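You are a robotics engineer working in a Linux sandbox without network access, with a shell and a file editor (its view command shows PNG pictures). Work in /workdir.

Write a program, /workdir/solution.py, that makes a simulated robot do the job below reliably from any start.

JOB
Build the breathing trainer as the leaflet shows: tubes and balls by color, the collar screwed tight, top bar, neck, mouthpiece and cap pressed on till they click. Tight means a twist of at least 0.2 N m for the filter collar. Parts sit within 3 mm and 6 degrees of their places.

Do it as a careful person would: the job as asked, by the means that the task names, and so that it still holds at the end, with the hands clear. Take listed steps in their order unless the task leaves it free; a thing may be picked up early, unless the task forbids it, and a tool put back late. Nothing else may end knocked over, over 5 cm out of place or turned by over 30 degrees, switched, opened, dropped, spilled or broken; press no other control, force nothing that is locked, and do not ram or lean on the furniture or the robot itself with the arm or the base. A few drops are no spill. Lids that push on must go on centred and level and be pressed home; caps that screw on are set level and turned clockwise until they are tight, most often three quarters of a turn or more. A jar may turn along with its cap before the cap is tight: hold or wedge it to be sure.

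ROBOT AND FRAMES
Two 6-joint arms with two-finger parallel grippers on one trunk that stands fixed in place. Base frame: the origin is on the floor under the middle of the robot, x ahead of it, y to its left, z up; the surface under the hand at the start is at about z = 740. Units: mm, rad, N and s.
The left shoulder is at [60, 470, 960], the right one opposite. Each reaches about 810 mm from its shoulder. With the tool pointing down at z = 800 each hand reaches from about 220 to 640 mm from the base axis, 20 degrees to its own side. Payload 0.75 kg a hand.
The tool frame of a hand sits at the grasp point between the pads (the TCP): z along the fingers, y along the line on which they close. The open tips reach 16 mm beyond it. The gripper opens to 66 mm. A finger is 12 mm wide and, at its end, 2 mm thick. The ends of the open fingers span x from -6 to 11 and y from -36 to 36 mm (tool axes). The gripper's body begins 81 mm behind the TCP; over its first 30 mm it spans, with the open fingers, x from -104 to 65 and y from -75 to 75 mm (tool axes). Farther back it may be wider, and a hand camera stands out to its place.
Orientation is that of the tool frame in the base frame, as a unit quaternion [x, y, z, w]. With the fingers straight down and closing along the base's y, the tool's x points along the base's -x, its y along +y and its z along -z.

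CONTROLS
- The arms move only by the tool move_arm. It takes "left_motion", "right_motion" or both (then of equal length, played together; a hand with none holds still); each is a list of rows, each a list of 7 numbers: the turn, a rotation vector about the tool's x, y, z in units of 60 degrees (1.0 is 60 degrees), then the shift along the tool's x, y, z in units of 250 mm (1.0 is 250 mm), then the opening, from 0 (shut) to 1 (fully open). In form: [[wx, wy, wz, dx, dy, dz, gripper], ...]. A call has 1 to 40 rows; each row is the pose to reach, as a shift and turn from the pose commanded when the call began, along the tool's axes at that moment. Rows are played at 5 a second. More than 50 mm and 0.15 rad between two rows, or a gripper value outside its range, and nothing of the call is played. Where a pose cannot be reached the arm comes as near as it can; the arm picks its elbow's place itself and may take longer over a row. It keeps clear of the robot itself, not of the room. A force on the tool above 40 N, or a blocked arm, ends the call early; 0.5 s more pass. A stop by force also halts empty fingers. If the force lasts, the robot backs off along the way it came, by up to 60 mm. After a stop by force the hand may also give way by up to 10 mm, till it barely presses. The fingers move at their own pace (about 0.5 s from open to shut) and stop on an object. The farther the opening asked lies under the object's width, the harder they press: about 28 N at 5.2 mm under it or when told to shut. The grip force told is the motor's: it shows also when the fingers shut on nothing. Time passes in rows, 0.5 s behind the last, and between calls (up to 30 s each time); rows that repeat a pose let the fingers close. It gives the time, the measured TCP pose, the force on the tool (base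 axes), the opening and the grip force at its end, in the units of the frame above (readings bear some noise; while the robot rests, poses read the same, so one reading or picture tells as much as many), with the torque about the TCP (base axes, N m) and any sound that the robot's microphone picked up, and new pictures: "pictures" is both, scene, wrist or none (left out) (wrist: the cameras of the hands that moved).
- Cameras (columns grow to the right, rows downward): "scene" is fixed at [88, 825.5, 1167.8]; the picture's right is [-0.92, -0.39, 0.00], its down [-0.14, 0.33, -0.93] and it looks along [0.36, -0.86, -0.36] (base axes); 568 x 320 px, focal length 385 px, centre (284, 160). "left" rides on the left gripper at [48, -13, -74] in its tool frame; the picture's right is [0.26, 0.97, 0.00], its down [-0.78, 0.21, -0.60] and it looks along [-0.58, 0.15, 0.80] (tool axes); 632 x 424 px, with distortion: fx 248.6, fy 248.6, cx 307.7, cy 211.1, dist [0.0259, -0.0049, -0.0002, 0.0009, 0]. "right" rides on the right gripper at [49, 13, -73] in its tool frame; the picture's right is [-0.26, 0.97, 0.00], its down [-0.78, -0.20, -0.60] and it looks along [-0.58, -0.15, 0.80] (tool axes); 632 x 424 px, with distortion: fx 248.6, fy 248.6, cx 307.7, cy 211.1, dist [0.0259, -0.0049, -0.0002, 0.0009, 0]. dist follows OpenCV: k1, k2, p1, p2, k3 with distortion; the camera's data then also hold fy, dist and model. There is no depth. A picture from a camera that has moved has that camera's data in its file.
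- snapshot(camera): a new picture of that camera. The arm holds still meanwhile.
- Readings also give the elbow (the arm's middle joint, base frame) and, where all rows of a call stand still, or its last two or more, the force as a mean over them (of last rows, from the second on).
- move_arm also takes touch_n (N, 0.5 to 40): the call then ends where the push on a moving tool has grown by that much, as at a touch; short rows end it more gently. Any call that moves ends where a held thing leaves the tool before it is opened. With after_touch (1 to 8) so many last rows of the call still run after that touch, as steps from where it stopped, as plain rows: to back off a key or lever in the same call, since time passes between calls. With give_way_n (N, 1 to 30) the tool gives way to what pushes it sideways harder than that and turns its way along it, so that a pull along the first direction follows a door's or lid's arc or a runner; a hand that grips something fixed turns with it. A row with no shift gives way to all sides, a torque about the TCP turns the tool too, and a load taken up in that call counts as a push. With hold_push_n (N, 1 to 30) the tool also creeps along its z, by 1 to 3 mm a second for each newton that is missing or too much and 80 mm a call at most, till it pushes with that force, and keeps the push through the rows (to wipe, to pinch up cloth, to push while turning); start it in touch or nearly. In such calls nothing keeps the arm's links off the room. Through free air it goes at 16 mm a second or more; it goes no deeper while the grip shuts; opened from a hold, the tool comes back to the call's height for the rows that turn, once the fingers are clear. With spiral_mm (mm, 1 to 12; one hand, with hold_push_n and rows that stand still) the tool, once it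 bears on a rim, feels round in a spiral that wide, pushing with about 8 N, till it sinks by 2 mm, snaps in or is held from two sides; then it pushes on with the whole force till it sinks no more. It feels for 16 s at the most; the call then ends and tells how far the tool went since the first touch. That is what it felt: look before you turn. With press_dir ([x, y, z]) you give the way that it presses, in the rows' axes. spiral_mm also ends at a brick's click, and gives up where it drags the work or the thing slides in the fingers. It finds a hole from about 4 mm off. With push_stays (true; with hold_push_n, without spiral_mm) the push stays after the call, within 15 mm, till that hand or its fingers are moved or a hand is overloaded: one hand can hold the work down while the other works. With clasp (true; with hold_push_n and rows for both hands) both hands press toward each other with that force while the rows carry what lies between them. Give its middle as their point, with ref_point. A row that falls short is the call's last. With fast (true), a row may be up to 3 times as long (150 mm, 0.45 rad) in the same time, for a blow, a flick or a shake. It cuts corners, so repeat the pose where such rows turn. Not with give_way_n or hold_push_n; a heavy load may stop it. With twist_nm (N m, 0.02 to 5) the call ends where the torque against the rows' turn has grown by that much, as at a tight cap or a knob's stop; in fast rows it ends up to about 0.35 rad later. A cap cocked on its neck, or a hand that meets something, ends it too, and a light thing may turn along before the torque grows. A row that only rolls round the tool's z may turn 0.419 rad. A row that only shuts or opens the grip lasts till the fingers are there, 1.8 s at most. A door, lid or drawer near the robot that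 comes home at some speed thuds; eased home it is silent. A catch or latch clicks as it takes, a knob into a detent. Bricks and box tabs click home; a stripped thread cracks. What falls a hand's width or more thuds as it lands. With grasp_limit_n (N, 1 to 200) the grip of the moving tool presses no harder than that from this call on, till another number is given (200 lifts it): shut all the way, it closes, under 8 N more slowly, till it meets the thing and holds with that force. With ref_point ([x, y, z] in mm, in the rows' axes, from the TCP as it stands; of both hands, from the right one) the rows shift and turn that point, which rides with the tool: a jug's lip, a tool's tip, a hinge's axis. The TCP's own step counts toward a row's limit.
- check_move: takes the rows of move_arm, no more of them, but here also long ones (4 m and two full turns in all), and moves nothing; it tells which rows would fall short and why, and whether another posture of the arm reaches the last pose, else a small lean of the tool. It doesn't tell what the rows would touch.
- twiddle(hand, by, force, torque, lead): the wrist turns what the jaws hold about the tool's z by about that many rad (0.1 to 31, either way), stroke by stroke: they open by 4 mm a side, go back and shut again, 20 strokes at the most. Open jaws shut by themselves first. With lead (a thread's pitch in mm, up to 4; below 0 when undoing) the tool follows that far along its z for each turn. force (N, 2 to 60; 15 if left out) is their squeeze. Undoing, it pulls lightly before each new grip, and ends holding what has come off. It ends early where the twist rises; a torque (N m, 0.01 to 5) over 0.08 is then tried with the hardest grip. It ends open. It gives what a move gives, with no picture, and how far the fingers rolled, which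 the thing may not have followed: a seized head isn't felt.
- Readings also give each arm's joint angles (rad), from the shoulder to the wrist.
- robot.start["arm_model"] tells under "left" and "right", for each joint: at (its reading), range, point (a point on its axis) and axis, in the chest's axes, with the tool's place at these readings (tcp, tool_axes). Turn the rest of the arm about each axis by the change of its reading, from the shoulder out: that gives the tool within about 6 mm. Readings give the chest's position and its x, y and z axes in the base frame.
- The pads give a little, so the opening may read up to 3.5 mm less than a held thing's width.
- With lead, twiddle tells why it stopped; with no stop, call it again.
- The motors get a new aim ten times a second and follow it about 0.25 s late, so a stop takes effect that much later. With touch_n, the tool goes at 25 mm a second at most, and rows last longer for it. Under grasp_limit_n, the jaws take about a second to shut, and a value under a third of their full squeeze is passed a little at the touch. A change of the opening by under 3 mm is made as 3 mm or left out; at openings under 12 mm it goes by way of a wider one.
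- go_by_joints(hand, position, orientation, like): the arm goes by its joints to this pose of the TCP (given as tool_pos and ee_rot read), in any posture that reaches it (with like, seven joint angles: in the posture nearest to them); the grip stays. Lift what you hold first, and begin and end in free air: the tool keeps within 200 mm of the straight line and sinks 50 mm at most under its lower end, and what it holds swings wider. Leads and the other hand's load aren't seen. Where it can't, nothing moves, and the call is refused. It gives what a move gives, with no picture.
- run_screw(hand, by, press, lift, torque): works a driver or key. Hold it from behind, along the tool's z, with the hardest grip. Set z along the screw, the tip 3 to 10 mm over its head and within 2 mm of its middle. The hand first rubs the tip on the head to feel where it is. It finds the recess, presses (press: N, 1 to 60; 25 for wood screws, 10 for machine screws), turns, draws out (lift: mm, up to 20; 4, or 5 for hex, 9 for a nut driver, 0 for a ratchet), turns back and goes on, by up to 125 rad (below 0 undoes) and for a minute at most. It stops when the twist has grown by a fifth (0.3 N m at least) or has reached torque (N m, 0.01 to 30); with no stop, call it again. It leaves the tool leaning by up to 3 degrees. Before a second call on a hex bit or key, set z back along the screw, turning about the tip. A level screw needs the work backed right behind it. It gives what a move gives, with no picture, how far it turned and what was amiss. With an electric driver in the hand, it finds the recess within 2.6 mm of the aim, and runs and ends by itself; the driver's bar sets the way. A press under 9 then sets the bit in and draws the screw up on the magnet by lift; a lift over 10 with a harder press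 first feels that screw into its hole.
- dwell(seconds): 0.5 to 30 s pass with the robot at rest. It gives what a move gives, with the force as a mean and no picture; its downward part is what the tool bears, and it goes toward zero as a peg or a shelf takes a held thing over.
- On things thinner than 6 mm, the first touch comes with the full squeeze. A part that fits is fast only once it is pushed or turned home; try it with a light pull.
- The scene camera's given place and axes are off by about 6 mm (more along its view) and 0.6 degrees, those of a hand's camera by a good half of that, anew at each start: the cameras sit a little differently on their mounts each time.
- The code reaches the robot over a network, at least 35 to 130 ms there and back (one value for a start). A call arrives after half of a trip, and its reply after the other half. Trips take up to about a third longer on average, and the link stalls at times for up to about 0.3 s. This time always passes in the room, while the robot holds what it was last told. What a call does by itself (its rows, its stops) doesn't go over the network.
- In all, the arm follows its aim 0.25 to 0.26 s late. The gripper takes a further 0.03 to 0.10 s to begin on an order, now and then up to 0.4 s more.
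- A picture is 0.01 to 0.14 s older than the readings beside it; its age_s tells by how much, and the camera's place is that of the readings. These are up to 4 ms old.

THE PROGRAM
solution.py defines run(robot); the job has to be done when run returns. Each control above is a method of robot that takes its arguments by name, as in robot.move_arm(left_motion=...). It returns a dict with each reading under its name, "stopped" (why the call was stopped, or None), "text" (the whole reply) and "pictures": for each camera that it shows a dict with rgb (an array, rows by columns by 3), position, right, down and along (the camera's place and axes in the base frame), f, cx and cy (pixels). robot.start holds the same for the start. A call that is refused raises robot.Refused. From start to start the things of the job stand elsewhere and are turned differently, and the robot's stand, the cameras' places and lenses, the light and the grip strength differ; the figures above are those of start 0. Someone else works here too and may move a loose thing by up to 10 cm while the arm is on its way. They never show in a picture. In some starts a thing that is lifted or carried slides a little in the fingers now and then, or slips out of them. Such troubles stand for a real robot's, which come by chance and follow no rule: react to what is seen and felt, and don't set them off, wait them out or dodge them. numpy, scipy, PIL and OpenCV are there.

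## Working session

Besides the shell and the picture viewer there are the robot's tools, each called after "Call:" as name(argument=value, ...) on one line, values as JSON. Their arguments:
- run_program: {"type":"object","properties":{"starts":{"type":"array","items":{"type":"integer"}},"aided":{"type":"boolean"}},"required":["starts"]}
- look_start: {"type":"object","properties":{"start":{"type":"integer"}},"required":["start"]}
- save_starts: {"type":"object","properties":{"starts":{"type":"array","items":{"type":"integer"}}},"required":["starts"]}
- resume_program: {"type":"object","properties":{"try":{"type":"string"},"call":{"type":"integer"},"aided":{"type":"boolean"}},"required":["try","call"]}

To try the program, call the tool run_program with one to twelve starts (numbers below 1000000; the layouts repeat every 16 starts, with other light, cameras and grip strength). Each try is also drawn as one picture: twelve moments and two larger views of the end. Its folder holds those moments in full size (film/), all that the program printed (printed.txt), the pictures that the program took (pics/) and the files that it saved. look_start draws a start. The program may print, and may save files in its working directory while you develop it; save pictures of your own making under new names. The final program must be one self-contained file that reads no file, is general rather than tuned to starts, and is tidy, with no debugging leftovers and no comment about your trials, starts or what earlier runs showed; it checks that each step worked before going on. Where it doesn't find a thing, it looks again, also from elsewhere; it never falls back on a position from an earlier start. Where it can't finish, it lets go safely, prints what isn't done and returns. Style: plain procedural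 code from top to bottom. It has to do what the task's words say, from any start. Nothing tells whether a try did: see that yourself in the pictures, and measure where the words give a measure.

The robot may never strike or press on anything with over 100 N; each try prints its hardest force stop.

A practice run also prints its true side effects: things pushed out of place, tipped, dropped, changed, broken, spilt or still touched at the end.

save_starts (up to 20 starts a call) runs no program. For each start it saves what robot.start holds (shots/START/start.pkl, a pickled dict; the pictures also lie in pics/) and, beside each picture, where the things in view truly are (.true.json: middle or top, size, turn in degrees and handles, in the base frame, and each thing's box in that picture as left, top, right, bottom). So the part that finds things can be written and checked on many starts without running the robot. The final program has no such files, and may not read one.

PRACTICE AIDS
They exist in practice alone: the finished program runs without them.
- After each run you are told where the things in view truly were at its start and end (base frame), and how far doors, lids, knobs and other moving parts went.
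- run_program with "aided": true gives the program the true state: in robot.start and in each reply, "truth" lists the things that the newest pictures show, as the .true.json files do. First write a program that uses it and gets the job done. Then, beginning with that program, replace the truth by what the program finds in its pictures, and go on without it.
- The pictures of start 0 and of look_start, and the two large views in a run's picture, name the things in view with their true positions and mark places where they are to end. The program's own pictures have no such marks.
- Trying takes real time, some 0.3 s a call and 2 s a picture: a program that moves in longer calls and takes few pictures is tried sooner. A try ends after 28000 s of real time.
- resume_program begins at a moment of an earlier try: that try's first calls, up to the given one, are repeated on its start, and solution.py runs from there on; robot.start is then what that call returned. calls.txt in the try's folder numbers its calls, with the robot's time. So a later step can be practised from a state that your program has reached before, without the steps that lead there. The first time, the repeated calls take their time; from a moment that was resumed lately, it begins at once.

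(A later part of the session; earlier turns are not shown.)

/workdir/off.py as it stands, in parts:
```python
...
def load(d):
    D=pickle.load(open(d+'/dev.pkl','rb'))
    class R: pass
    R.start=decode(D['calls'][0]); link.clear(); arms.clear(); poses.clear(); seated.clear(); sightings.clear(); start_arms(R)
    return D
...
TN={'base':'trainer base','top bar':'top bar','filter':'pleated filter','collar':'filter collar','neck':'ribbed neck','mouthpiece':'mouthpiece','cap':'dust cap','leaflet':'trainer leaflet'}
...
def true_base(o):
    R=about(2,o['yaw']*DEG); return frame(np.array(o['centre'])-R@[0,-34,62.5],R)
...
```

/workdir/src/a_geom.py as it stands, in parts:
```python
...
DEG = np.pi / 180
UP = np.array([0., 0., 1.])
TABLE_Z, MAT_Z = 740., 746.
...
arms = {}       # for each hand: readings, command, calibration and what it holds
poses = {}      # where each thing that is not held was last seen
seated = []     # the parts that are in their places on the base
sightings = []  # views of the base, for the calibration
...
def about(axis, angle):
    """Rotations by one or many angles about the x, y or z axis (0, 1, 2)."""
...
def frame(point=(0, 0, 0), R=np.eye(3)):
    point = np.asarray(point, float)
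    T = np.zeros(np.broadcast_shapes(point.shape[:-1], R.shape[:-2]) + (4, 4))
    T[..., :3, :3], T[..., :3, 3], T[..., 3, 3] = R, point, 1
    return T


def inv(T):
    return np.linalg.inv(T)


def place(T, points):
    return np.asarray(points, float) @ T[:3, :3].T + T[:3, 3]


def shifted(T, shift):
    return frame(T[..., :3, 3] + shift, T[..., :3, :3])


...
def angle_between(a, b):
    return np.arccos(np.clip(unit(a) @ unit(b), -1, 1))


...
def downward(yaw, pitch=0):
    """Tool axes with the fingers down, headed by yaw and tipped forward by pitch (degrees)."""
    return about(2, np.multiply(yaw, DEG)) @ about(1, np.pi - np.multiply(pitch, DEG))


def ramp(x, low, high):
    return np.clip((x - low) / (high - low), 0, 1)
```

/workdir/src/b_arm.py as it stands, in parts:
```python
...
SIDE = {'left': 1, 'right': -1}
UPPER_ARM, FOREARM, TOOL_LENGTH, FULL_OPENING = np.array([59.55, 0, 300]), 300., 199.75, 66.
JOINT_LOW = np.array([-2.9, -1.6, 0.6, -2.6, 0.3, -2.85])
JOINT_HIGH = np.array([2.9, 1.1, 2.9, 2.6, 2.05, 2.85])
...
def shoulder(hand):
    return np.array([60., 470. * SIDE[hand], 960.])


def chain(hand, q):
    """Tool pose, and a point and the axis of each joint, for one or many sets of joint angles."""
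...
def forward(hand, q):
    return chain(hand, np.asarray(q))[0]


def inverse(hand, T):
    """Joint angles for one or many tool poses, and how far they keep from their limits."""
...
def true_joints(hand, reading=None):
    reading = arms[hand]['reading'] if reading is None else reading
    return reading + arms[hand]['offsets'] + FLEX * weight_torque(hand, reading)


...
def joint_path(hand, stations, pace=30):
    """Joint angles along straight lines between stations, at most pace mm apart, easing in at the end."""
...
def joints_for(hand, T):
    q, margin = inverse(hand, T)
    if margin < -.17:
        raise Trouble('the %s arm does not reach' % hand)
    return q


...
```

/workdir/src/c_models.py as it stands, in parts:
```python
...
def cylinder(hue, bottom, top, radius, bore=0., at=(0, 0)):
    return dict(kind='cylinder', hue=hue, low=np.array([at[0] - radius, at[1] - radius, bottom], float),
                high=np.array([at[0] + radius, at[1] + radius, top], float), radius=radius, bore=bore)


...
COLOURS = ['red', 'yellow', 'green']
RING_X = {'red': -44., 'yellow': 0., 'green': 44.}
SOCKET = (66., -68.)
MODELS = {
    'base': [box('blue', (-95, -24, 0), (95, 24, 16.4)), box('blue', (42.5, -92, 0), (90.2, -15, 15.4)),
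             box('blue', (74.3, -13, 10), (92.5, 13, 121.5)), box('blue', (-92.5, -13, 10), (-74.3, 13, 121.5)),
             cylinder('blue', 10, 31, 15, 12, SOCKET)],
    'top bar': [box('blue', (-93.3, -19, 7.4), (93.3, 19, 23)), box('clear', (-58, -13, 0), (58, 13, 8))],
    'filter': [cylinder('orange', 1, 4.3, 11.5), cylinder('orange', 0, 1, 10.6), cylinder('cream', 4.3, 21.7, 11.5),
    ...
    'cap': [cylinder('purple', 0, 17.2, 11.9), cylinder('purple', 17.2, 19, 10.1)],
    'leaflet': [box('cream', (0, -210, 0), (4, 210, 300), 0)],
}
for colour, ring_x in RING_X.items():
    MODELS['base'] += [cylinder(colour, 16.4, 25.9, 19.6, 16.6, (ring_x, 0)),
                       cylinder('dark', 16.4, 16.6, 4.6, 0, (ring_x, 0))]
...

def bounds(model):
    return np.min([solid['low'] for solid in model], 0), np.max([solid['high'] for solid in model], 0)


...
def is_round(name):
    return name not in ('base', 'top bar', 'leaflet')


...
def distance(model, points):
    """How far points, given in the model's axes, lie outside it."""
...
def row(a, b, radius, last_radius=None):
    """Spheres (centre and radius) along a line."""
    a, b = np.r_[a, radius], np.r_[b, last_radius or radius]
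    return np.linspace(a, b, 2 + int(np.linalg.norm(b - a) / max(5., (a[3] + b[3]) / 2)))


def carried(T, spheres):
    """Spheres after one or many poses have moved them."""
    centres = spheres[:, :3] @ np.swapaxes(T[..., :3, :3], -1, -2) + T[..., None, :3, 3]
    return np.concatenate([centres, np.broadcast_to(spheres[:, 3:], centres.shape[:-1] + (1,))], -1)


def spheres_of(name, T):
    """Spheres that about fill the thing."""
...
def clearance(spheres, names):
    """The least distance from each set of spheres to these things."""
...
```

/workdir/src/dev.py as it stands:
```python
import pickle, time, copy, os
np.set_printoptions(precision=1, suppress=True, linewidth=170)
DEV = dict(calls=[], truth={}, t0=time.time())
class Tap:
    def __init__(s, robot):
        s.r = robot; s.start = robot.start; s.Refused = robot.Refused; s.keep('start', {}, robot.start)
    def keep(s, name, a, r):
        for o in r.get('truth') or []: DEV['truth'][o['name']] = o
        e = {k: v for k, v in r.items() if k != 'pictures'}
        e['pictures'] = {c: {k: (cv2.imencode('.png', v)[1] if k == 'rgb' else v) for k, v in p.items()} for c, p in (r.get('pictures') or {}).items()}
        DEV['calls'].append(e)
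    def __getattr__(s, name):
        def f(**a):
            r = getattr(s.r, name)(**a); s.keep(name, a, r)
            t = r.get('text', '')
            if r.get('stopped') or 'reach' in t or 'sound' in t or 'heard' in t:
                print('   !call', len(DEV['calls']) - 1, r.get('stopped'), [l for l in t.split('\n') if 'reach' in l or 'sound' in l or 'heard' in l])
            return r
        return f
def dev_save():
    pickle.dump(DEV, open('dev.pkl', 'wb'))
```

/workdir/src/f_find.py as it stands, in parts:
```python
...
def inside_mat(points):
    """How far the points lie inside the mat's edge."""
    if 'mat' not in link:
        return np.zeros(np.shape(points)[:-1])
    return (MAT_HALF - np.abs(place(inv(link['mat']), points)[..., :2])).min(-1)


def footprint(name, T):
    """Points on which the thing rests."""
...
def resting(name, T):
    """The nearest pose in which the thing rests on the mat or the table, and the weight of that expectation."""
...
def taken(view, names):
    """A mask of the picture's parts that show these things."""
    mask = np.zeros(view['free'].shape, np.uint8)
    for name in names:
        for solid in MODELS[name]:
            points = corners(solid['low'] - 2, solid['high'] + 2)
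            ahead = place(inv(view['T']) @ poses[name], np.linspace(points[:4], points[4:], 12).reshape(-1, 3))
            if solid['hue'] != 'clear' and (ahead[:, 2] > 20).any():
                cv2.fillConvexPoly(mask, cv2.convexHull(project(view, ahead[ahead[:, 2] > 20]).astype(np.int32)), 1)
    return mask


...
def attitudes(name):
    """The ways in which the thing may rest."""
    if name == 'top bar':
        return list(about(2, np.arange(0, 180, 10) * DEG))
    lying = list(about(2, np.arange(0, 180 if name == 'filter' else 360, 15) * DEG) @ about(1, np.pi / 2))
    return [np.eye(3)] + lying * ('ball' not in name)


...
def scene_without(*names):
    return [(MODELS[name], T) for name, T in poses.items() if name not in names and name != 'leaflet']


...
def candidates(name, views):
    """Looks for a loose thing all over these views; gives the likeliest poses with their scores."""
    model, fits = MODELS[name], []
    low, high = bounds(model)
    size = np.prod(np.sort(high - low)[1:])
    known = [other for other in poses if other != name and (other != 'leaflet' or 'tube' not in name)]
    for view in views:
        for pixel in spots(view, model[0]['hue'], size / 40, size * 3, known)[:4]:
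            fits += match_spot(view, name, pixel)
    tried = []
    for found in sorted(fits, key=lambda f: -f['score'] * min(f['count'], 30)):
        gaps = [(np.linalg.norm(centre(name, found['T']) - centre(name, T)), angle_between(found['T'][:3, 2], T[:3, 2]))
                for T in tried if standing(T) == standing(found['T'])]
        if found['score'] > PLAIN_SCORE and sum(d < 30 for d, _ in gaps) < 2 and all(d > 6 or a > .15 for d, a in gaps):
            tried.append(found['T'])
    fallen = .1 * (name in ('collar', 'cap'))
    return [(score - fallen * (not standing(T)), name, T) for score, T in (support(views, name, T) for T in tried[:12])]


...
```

View /workdir/v/a.png

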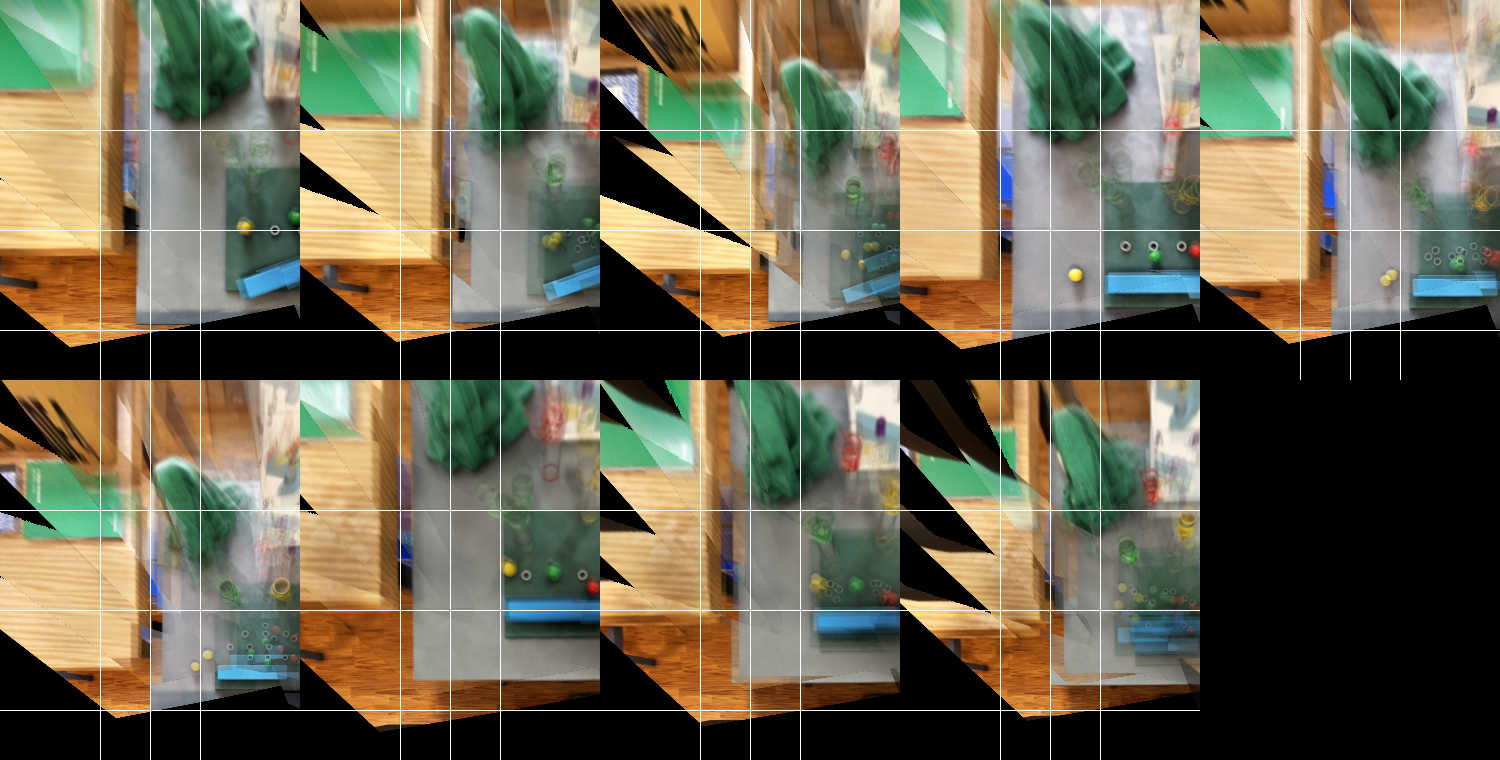

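```bash
cd /workdir; python3 - <<'EOF'
s=open('src/c_models.py').read()
s=s.replace("""    'leaflet': [""","""    'mat': [cylinder('cream', 6, 8.5, 10, 6.5, (-3, y)) for y in (155, 211, 267)],
    'leaflet': [""")
s=s.replace("""for colour, ring_x in RING_X.items():
""","""PARTS = [colour + kind for kind in (' tube', ' ball') for colour in COLOURS]
PARTS += ['top bar', 'filter', 'collar', 'neck', 'mouthpiece', 'cap']
SEATS = {'top bar': (0, 0, 114.1), 'filter': SOCKET + (16,), 'collar': SOCKET + (20,), 'neck': SOCKET + (44,),
         'mouthpiece': SOCKET + (102,), 'cap': SOCKET + (122.6,)}
for colour, ring_x in RING_X.items():
    SEATS[colour + ' tube'] = SEATS[colour + ' ball'] = (ring_x, 0, 16.4)
""")
s=s.replace("return name not in ('base', 'top bar', 'leaflet')","return name not in ('base', 'top bar')")
s=s.replace("def bounds(","def kind(name):\n    return name.split()[-1]\n\n\ndef bounds(")
s=s.replace("[colour + kind for kind in (' tube', ' ball') for colour in COLOURS]","[colour + ' tube' for colour in COLOURS] + [colour + ' ball' for colour in COLOURS]")
open('src/c_models.py','w').write(s)
for f in ('src/f_find.py','off.py'):
    s=open(f).read(); s=s.replace("link['mat']","poses['mat']").replace("'mat' not in link","'mat' not in poses").replace("dict(mat=poses['mat'])","{}").replace("name != 'leaflet']","name in PARTS + ['base']]"); open(f,'w').write(s)
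s=open('src/a_geom.py').read()
s=s.replace("seated = []     # the parts that are in their places on the base","seated = {}     # the parts that are in their places, with their poses on the base")
open('src/a_geom.py','w').write(s)
s=open('src/f_find.py').read()
s=s.replace("""            if solid['hue'] != 'clear' and (ahead""","""            if solid['hue'] != 'clear' and (ahead""")
s=s.replace("known = [other for other in poses if other != name and (other != 'leaflet' or 'tube' not in name)]","""known = [other for other in poses if other != name and (other not in ('leaflet', 'mat') or kind(name) != 'tube')]""")
open('src/f_find.py','w').write(s)
EOF
rm runs/*/cal.pkl
cat > src/g_plan.py <<'EOF'
# ---------------------------------------------------------------- planning

STAND_OFF = 45.     # how far the hand waits from a grip, and backs away from it
WIDTHS = dict(tube=31., ball=24., bar=38., filter=23., collar=42., neck=24., mouthpiece=23.5, cap=23.5, base=18.2)
GRIP_HEIGHTS = dict(tube=(93, 80), filter=(19, 13), collar=(21, 13), neck=(51, 38), mouthpiece=(14,), cap=(12,))
ENTRIES = dict(tube=10., ball=8., bar=8., filter=10., collar=14., neck=14., mouthpiece=14., cap=14.)
DROPS = dict(ball=98., filter=5.)   # these are let go above their seats, where the fingers do not fit


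def hand_spheres(opening):
    finger = np.vstack([row((0, 1.5, 14.2), (-13, 17, -50), 1.5, 11), row((7, 1.5, 14.2), (11, 17, -50), 1.5, 11),
                        row((-10, 17, -64), (-8, 17, -78), 11), row((16, 17, -62), (16, 17, -76), 11)])
    fingers = [(finger + [0, opening / 2, 0, 0]) * [1, side, 1, 1] for side in (1, -1)]
    rail = [row((x, -62, -95), (x, 62, -95), 14) for x in (-7, 7)]
    cameras = [(54, -14, -81, 13), (54, 14, -81, 13), (40, 0, -105, 18), (-82, 0, -120, 29), (-45, 0, -135, 25)]
    return np.vstack(fingers + rail + [cameras, row((0, 0, -130), (0, 0, -200), 35)])


def arm_spheres(hand, q, opening, laden=False):
    """Spheres that fill the hand and forearm, and what the hand holds, for one or many sets of joint angles."""
    T, points, _ = chain(hand, q)
    spheres = hand_spheres(opening)
    if laden and arms[hand]['held']:
        spheres = np.vstack([spheres, spheres_of(arms[hand]['held'], arms[hand]['in_hand'])])
    forearm = np.moveaxis(np.linspace(points[..., 3, :], points[..., 2, :], 6)[1:], 0, -2)
    return np.concatenate([carried(T, spheres), np.concatenate([forearm, 0 * forearm[..., :1] + 38], -1)], -2)


def over_floor(spheres):
    """How far each set of spheres keeps above the mat, the table and what stands beside the table."""
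    inside = inside_mat(spheres[..., :3]) + spheres[..., 3]
    aside = np.abs(spheres[..., 1] - poses['mat'][1, 3]) + spheres[..., 3] > 495 if 'mat' in poses else False
    floor = np.where(aside, TABLE_Z + 60, np.where(inside > -6, MAT_Z, TABLE_Z))
    return (spheres[..., 2] - spheres[..., 3] - floor).min(-1)


def from_other_arm(hand, spheres):
    other = other_hand(hand)
    theirs = arm_spheres(other, true_joints(other), arms[other]['opening'])
    mine, theirs = (a[..., a.reshape(-1, *a.shape[-2:])[0, :, 3] > 9, :] for a in (spheres, theirs))
    squares = (mine[..., :3] ** 2).sum(-1)[..., None] + (theirs[:, :3] ** 2).sum(1) - 2 * mine[..., :3] @ theirs[:, :3].T
    return (np.sqrt(np.maximum(squares, 0)) - mine[..., 3:] - theirs[:, 3]).min((-1, -2))


def other_hand(hand):
    return 'right' if hand == 'left' else 'left'


def raised(hand, q, height):
    """The posture with the wrist higher, and drawn in where it has to be."""
    T = shifted(forward(hand, q), height * UP)
    wrist = T[:3, 3] - TOOL_LENGTH * T[:3, 2] - shoulder(hand)
    excess = 1 - np.sqrt(max(586 ** 2 - wrist[2] ** 2, 1e4)) / np.hypot(*wrist[:2])
    return np.clip(inverse(hand, shifted(T, -max(excess, 0) * wrist * [1, 1, 0]))[0], JOINT_LOW, JOINT_HIGH) if height else q


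def route(hand, start, goal, opening):
    """The lowest path between two postures that keeps clear of everything, and how much room it lacks."""
    best = -np.inf, None
    heights = [(a, b) for a in (0, 30, 70, 120, 180) for b in (0, 30, 70, 120, 180)]
    for first, last in sorted(heights, key=lambda h: sum(h) + max(h)):
        path = joint_path(hand, [start, raised(hand, start, first), raised(hand, goal, last), goal])
        fine = np.vstack([np.linspace(a, b, 3)[:2] for a, b in zip([start] + path, path)] + [goal])
        spheres = arm_spheres(hand, fine, opening, True)
        room = np.min([clearance(spheres, list(poses)), over_floor(spheres), from_other_arm(hand, spheres) - 10], 0)
        run = np.r_[0, np.cumsum(np.linalg.norm(np.diff(spheres[..., :3], axis=0), axis=-1).max(1))]
        need = np.minimum(20, np.minimum(room[0] + .12 * run, room[-1] + .12 * (run[-1] - run)) - 2)
        best = max(best, (min((room - need).min(), 0), path), key=lambda b: b[0])
        if best[0] == 0:
            break
    return best


def symmetries(name):
    """The moves, in its own axes, that leave the thing as it is."""
    spins = about(2, np.arange(0, 360, 15 if is_round(name) else 180 if name == 'top bar' else 360) * DEG)
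    if kind(name) == 'ball':
        return frame((0, 0, 12)) @ frame(R=np.vstack([spins @ about(1, a * DEG) for a in (0, 15, -15, 30, -30, 42)])) @ frame((0, 0, -12))
    return frame(R=spins)


def holds(name):
    """The ways to hold the thing: poses of the tool in its axes, and their costs."""
    if name == 'base':
        ways = [((x, 0, 106), spin, lean, 0) for x in (-83.4, 83.4) for spin in (90, 270) for lean in range(-45, 46, 15)]
    elif name == 'top bar':
        ways = [((0, 0, 15), 0, lean, 0) for lean in range(-30, 31, 15)]
    elif kind(name) == 'ball':
        ways = [((0, 0, 9), 0, 0, 0)]
    else:
        ways = [((0, 0, height), 0, lean, .3 * k) for k, height in enumerate(GRIP_HEIGHTS[kind(name)])
                for lean in (0, 10, -10, 20, -20, 32, -32, 45, -45, 60, -60, 75, -75, 90, -90, 105, -105, 120, -120, 135, -135)]
    pad = frame((0 if name == 'collar' else -3.5, 0, -12.5 if kind(name) == 'ball' else -8.5))
    return np.array([frame(point, downward(spin, lean)) @ pad for point, spin, lean, _ in ways]), np.array([w[3] for w in ways])


def grip_costs(hand, name, T, grips, rise, slack):
    """For tool poses at which the thing at T is taken or left: how awkward each is; infinite where it cannot be done."""
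    flat = grips.reshape(-1, 4, 4)
    stations = np.stack([flat, flat @ frame((0, 0, -STAND_OFF / 2)), flat @ frame((0, 0, -STAND_OFF)), shifted(flat, rise * UP)], 1)
    q, margin = inverse(hand, stations)
    upright = -flat[:, 2, 2]
    able = np.flatnonzero((margin.min(1) > .02) & (upright > .55) & (np.abs(q[:, 0, 3]) < 1.7)
                          & (stations[:, 2, 0, 3] - TOOL_LENGTH * flat[:, 0, 2] > 190))
    costs = np.full(len(flat), np.inf)
    if len(able):
        q, spheres = q[able], arm_spheres(hand, q[able], min(WIDTHS[kind(name)] + slack, FULL_OPENING))
        room = clearance(spheres, [other for other in poses if other not in (name, 'mat')]).min(1)
        low = over_floor(spheres[:, 0][:, spheres[0, 0, :, 3] > 6]) - 4
        tips = over_floor(spheres[:, 0])
        own = (distance(MODELS[name], place(inv(T), spheres[:, 0, :, :3])) - spheres[:, 0, :, 3]).min(1)
        costs[able] = np.where((np.minimum(room, low) > 0) & (tips > 1.5) & (own > 0),
                               4 * (1 - upright[able]) + 2 * ramp(-margin[able].min(1), -.3, 0) + .15 * q[:, 0, 3] ** 2
                               + .04 * q[:, 0, 5] ** 2 + 3 * ramp(-room, -14, 0) ** 2 + 2 * ramp(-low, -10, 0), np.inf)
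    return costs.reshape(grips.shape[:-2])


def release_pose(name):
    return poses['base'] @ frame(np.add(SEATS[name], DROPS.get(kind(name), 0) * UP))


def options(hand, name, T, seating=False):
    """For each way to hold the thing at T, the least cost and the tool pose that has it."""
    ways, extra = holds(name)
    grips = T @ symmetries(name) @ ways[:, None]
    costs = grip_costs(hand, name, T, grips, ENTRIES[kind(name)] + 14 if seating else 25, 8 if seating else 14) + extra[:, None]
    if seating:
        lean = np.arccos(np.clip(-grips[..., 2, :3][..., 2], -1, 1))
        costs = np.where(lean < (5 if name == 'collar' else 24) * DEG, costs + 2 * lean + 5 * extra[:, None], np.inf)
    return costs.min(1), grips[np.arange(len(ways)), costs.argmin(1)]


def best_move(name, picks, goals, seating=False):
    """The cheapest way to take the thing to one of these goals (each a cost and a pose), or None."""
    best = None
    for hand, (pick_costs, pick_grips) in picks.items():
        for extra, T in goals if np.isfinite(pick_costs).any() else []:
            costs, grips = options(hand, name, T, seating)
            costs = costs + pick_costs + extra
            k = costs.argmin()
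            if costs[k] < (best['cost'] if best else np.inf):
                best = dict(cost=costs[k], hand=hand, pick=pick_grips[k], leave=grips[k], goal=T, seating=seating)
    return best


def free_spots(hand, name, count):
    """Flat, free places in easy reach of the hand, well apart, with their costs."""
    size = bounds(MODELS[name])[1].max() / 2 + 8
    points = place(poses['mat'], [(x, y, 0) for x in range(-150, 151, 20) for y in range(-430, 431, 20)])
    room = np.min([clearance(np.c_[points[:, :2], 0 * points[:, :2] + (height, 0)][:, None], [n for n in poses if n != name])
                   for height in (MAT_Z, MAT_Z + 25)], 0)
    reach = np.linalg.norm((points - shoulder(hand))[:, :2], axis=1)
    costs = np.where((np.abs(inside_mat(points)) > size) & (room > min(size + 4, 50)) & (points[:, 0] > 270),
                     ((reach - 400) / 110) ** 2 + (60 - room) / 15 + .5 * (inside_mat(points) < 0), np.inf)
    chosen = []
    for i in np.argsort(costs):
        if costs[i] < 6 and len(chosen) < count and all(np.linalg.norm(points[i] - p) > 55 for _, p in chosen):
            chosen.append((costs[i], points[i]))
    return chosen


def set_down(name, point, R):
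    return resting(name, frame(point - R @ np.mean(bounds(MODELS[name]), 0), R))[0]


def plan_part(name):
    """The next move of a part: to its seat if one hold allows it, else to stand or to lie where it is taken better."""
    picks = {hand: options(hand, name, poses[name]) for hand in SIDE}
    seats = {hand: options(hand, name, release_pose(name), True) for hand in SIDE}
    fitters = [hand for hand in SIDE if np.isfinite(seats[hand][0]).any()]
    move = best_move(name, picks, [(0, release_pose(name))], True)
    if move or not fitters:
        return move
    places = [(hand, cost, point) for hand in fitters for cost, point in free_spots(hand, name, 5)]
    goals = [(cost + (options(hand, name, T)[0] + seats[hand][0]).min(), T) for hand, cost, point in places
             for T in [set_down(name, point, R) for R in attitudes(name)[:1 if is_round(name) else 18:3]]]
    goals = sorted((goal for goal in goals if np.isfinite(goal[0])), key=lambda goal: goal[0])[:5]
    move = best_move(name, picks, goals)
    if move or not goals or kind(name) in ('ball', 'bar'):
        return move
    stands = {hand: np.min([options(hand, name, T)[0] + cost for cost, T in goals], 0) for hand in SIDE}
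    goals = [(cost + (options(hand, name, T)[0] + stands[hand]).min(), T)
             for hand in SIDE if np.isfinite(picks[hand][0]).any() for cost, point in free_spots(hand, name, 3)
             for T in [set_down(name, point, R) for R in about(2, np.arange(0, 360, 30) * DEG) @ about(1, np.pi / 2)]]
    return best_move(name, picks, [goal for goal in goals if np.isfinite(goal[0])])


def base_cost(T):
    """How ill the base stands for the work: the left hand fills its rings, the right hand builds on its socket."""
    rings = np.linalg.norm((place(T, [(-44, 0, 0), (44, 0, 0)]) - shoulder('left'))[:, :2], axis=1).max()
    socket = np.linalg.norm((place(T, SOCKET + (0,)) - shoulder('right'))[:2])
    room = clearance(spheres_of('base', T), [name for name in poses if name != 'base' and name not in seated])
    if inside_mat(footprint('base', T)).min() < 3 or room < 8:
        return np.inf
    return (max(rings - 520, 0) / 35) ** 2 + (max(socket - 520, 0) / 25) ** 2 + 6 * ramp(-room, -35, 0) ** 2 \
        + (angle_between(T[:3, 0], (np.cos(-55 * DEG), np.sin(-55 * DEG), 0)) / (40 * DEG)) ** 2


def plan_base():
    """The next move of the base towards the best place for it."""
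    def at(x, y, yaw):
        return poses['mat'] @ frame((x, y, MAT_Z - TABLE_Z), about(2, yaw * DEG))

    goals = [at(x, y, yaw) for x in range(-70, 21, 10) for y in range(-60, 101, 12) for yaw in range(-90, -9, 10)]
    goals = sorted(((2 * base_cost(T), T) for T in goals), key=lambda goal: goal[0])[:12]
    picks = {hand: options(hand, 'base', poses['base']) for hand in SIDE}
    move = best_move('base', picks, goals)
    if move:
        return move
    onward = {hand: np.min([options(hand, 'base', T)[0] + cost for cost, T in goals[:3]], 0) for hand in SIDE}
    goals = [at(x, y, yaw) for x in (-30, 0, 25) for y in (-30, 0, 30) for yaw in range(0, 360, 30)]
    goals = [(min((options(hand, 'base', T)[0] + onward[hand]).min() for hand in SIDE), T) for T in goals if np.isfinite(base_cost(T))]
    return best_move('base', picks, goals)


EOF
cat > t13.py <<'EOF'
exec(open('off.py').read())
import json
def truth(s):
    tr={}
    for f in sorted(glob.glob(f'shots/{s}/pics/*.true.json')):
        for o in json.load(open(f))['things']: tr[o['name']]=o
    return tr
def world(s):
    tr=truth(s); poses.clear(); seated.clear(); o=tr['trainer board']; poses['mat']=frame(o['centre'][:2]+[740],about(2,(o['yaw']+90)*DEG))
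    o=tr.get('trainer leaflet')
    if o: R=about(2,(o['yaw']+90)*DEG); poses['leaflet']=frame(o['centre']-R@[96.5,0,133],R@about(1,30*DEG))
    poses['base']=true_base(tr['trainer base'])
    for n in PARTS:
        o=tr[TN[n]]; R=np.eye(3)
        if n=='top bar': R=about(2,o['yaw']*DEG)
        elif o['tilt']>45 and 'ball' not in n: R=about(2,(0 if 'tube' in n else 180+o['yaw']%50-25)*DEG)@about(1,np.pi/2)
        poses[n]=set_down(n,np.array(o['centre']),R)
def desc(m):
    f=lambda T:'%d/%d'%(np.arccos(-T[2,2])/DEG,inverse(m['hand'],T)[0][5]/DEG)
    return '%s%.1f(%s>%s)'%(m['hand'][0],m['cost'],f(m['pick']),f(m['leave']))
D=load('runs/009_start17')
for h in SIDE: arms[h]['reading']=joints_for(h,frame((280,400*SIDE[h],1000),downward(0,0)))
for s in eval(sys.argv[1]):
    world(s); t=time.time(); out=[]
    for k in range(3):
        m=plan_base()
        if not m: out.append('BASE FAIL'); break
        poses['base']=m['goal']; out.append(desc(m))
        if base_cost(m['goal'])<12: break
    T=poses['base']; out.append('base %s %d c%.1f'%(place(inv(poses['mat']),T[:3,3])[:2].round(),np.arctan2(T[1,0],T[0,0])/DEG,base_cost(T)))
    for n in PARTS:
        o=[]
        for k in range(4):
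            m=plan_part(n)
            if not m: o.append('FAIL'); break
            o.append(desc(m))
            if m['seating']: break
            poses[n]=m['goal']
        poses[n]=poses['base']@frame(SEATS[n]); seated[n]=frame(SEATS[n])
        if len(o)>1 or 'FAIL' in o or m['cost']>3: out.append(n+':'+' '.join(o))
    print(s,int(time.time()-t),' | '.join(out),flush=True)
EOF
export OMP_NUM_THREADS=1 OPENBLAS_NUM_THREADS=1; python3 t13.py "range(0,8)" > a.txt 2>&1 & python3 t13.py "range(8,16)" >b.txt 2>&1; wait; cat a.txt b.txt
```

```text
0 36 l3.6(14/-32>14/104) | base [-30.  12.] -29 c1.2 | red tube:l5.3(21/16>21/-139) l3.3(46/135>44/-48) l0.0(0/4>0/14) | green ball:l3.1(0/4>0/129) | neck:r2.9(0/50>0/-83) r2.8(45/-139>44/37) r0.0(0/-6>0/-5) | mouthpiece:r3.9(45/138>44/36) r0.7(0/5>0/-5)
1 14 l14.8(45/-89>45/93) | base [-50. -12.] -70 c5.1 | green ball:l3.4(0/-5>14/-6) | collar:r3.6(20/-27>20/-97) r2.4(0/-18>0/4) | neck:r3.8(45/-28>45/127) r0.3(0/-5>0/49)
2 26 r5.8(0/-8>0/-11) | base [-30.  36.] -10 c2.9 | green ball:l3.4(0/-2>14/0) | neck:r2.9(0/45>0/-88) r2.8(45/-140>44/35) r0.0(0/2>0/-14) | mouthpiece:r3.6(45/138>44/-35) r0.7(0/0>0/0)
3 38 l8.9(15/40>15/92) | base [-60. -12.] -59 c4.2 | yellow tube:l7.0(33/23>29/-127) l3.2(45/141>44/35) l0.0(0/0>0/3) | green ball:l3.4(0/-2>14/5) | collar:r3.6(20/-6>20/-100) r2.4(0/-3>0/-5) | neck:r3.3(45/130>44/48) r0.3(0/-3>0/38) | mouthpiece:r6.5(0/27>0/-77) r3.9(45/42>45/-138) r1.0(0/-3>0/-125)
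4 63 l7.0(0/-49>0/-83) | base [-50.   0.] -50 c3.4 | yellow tube:l8.0(33/37>29/-126) l3.8(45/143>44/53) l0.0(0/0>0/4) | green tube:l6.4(21/7>15/-104) l3.8(45/137>44/54) l0.5(10/0>10/5) | green ball:l3.4(0/0>14/5) | filter:r4.9(45/117>44/-35) r2.1(0/2>0/-1) | collar:r2.6(20/2>20/99) r1.7(0/2>0/-1) | neck:r3.0(0/-3>0/-74) r2.9(45/-137>44/-40) r0.0(0/1>0/-1) | mouthpiece:r5.4(14/24>14/-75) r3.4(45/-143>44/36) r0.7(0/2>0/-1)
5 34 l14.7(0/-27>0/-50) | base [-30.  36.] -20 c7.3 | red tube:l7.0(33/32>33/-139) l3.5(46/130>44/39) l0.0(0/-3>0/21) | yellow ball:l3.4(0/2>14/4) | green ball:l3.4(0/-7>14/1) | collar:r3.0(0/-1>0/-7) | neck:r2.9(0/23>0/-77) r2.8(45/-140>44/38) r0.0(0/0>0/-22) | mouthpiece:r3.7(45/126>44/39) r0.7(0/-4>0/-7)
6 38 r28.5(15/44>15/17) | r27.9(0/13>0/13) | r27.9(0/13>0/13) | base [-60.   0.] -59 c13.9 | red tube:FAIL | red ball:l3.8(0/27>14/-7) | yellow ball:l3.4(0/-6>14/-6) | green ball:FAIL | collar:r3.2(0/0>0/2) | neck:r2.9(0/27>0/-88) r2.7(45/-140>44/35) r0.0(0/2>0/2) | mouthpiece:r6.3(29/36>29/-50) r3.4(45/38>45/142) r0.7(0/-3>0/2)
7 37 l8.9(15/-48>15/92) | base [-60. -12.] -59 c4.2 | yellow tube:l12.7(44/-113>44/17) l5.5(46/135>44/34) l0.0(0/0>0/3) | green ball:l3.4(0/-5>14/5) | filter:r4.4(20/9>20/-9) | collar:r4.2(0/-33>0/-5) | neck:r3.6(0/33>0/-80) r3.3(45/46>45/-131) r0.3(0/-3>0/38) | mouthpiece:r5.8(45/-54>45/-138) r1.0(0/-3>0/-125)
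8 26 l8.9(0/-3>0/-84) | base [-50.   0.] -50 c4.4 | green ball:l3.4(0/2>14/4) | collar:r3.1(0/-6>0/-2) | neck:r2.9(0/8>0/-80) r2.8(45/-140>44/-35) r0.0(0/-3>0/-2) | mouthpiece:r4.5(14/37>14/-108) r3.5(45/40>45/-141) r0.7(0/3>0/-2)
9 39 l0.1(0/-37>0/-80) | base [-50. -12.] -50 c0.0 | red tube:l6.7(21/10>15/104) l5.0(45/-141>44/45) l0.0(0/-33>0/-7) | neck:r3.3(21/13>14/-55) r2.8(45/-139>44/-39) r0.0(0/1>0/5)
10 20 r7.4(15/-145>15/9) | base [-30.  -0.] -30 c3.4 | green ball:l3.4(0/6>14/8) | neck:r2.9(0/40>0/-81) r2.8(45/-141>44/-35) r0.0(0/-5>0/7)
11 14 r6.1(15/-37>15/-14) | base [-30.  36.] -10 c2.9 | green ball:l3.4(0/15>14/0) | filter:FAIL | mouthpiece:r3.6(0/45>0/-92) r3.4(45/-141>44/-35) r0.7(0/0>0/0)
12 19 l10.9(29/125>29/-70) | base [-60. -24.] -59 c3.9 | green ball:l3.4(0/7>14/6) | collar:r3.6(20/9>20/91) r2.1(0/-3>0/-6) | neck:r3.4(0/4>0/-79) r3.0(45/46>45/-131) r0.0(0/-2>0/23) | mouthpiece:FAIL
13 19 l9.2(15/26>15/92) | base [-60.  24.] -59 c4.4 | green ball:l3.4(0/-2>14/6) | collar:r3.9(20/1>20/-92) r2.1(0/-15>0/-6) | neck:r3.4(0/25>0/-57) r3.1(45/44>45/131) r0.0(0/3>0/8)
14 41 r26.7(15/107>15/54) | l26.2(0/43>0/43) | l26.2(0/43>0/43) | base [-20.  36.] -90 c13.1 | red tube:l2.9(32/-6>32/112) l0.5(10/-8>10/-32) | yellow tube:l4.7(32/3>32/112) l1.3(20/-61>20/-33) | red ball:l3.6(14/-35>14/1) | yellow ball:l4.1(14/-3>14/5) | green ball:FAIL | collar:r3.0(20/-3>20/90) r1.8(0/43>0/22) | neck:r2.9(0/22>0/-91) r2.8(45/-141>44/33) r0.0(0/0>0/37) | mouthpiece:r3.5(0/24>0/-92) r3.4(45/-141>44/-37) r0.7(0/-3>0/-7)
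15 34 r5.8(0/-44>0/-11) | base [-30.  36.] -10 c2.9 | green tube:l6.3(21/29>15/110) l3.6(45/-133>44/50) l0.5(10/-8>10/33) | green ball:l3.4(0/-2>14/0) | neck:r3.1(0/47>0/-98) r2.7(45/-142>44/36) r0.0(0/6>0/-14) | mouthpiece:r3.5(0/19>0/-92) r3.4(45/-141>44/-35) r0.7(0/0>0/0)
```

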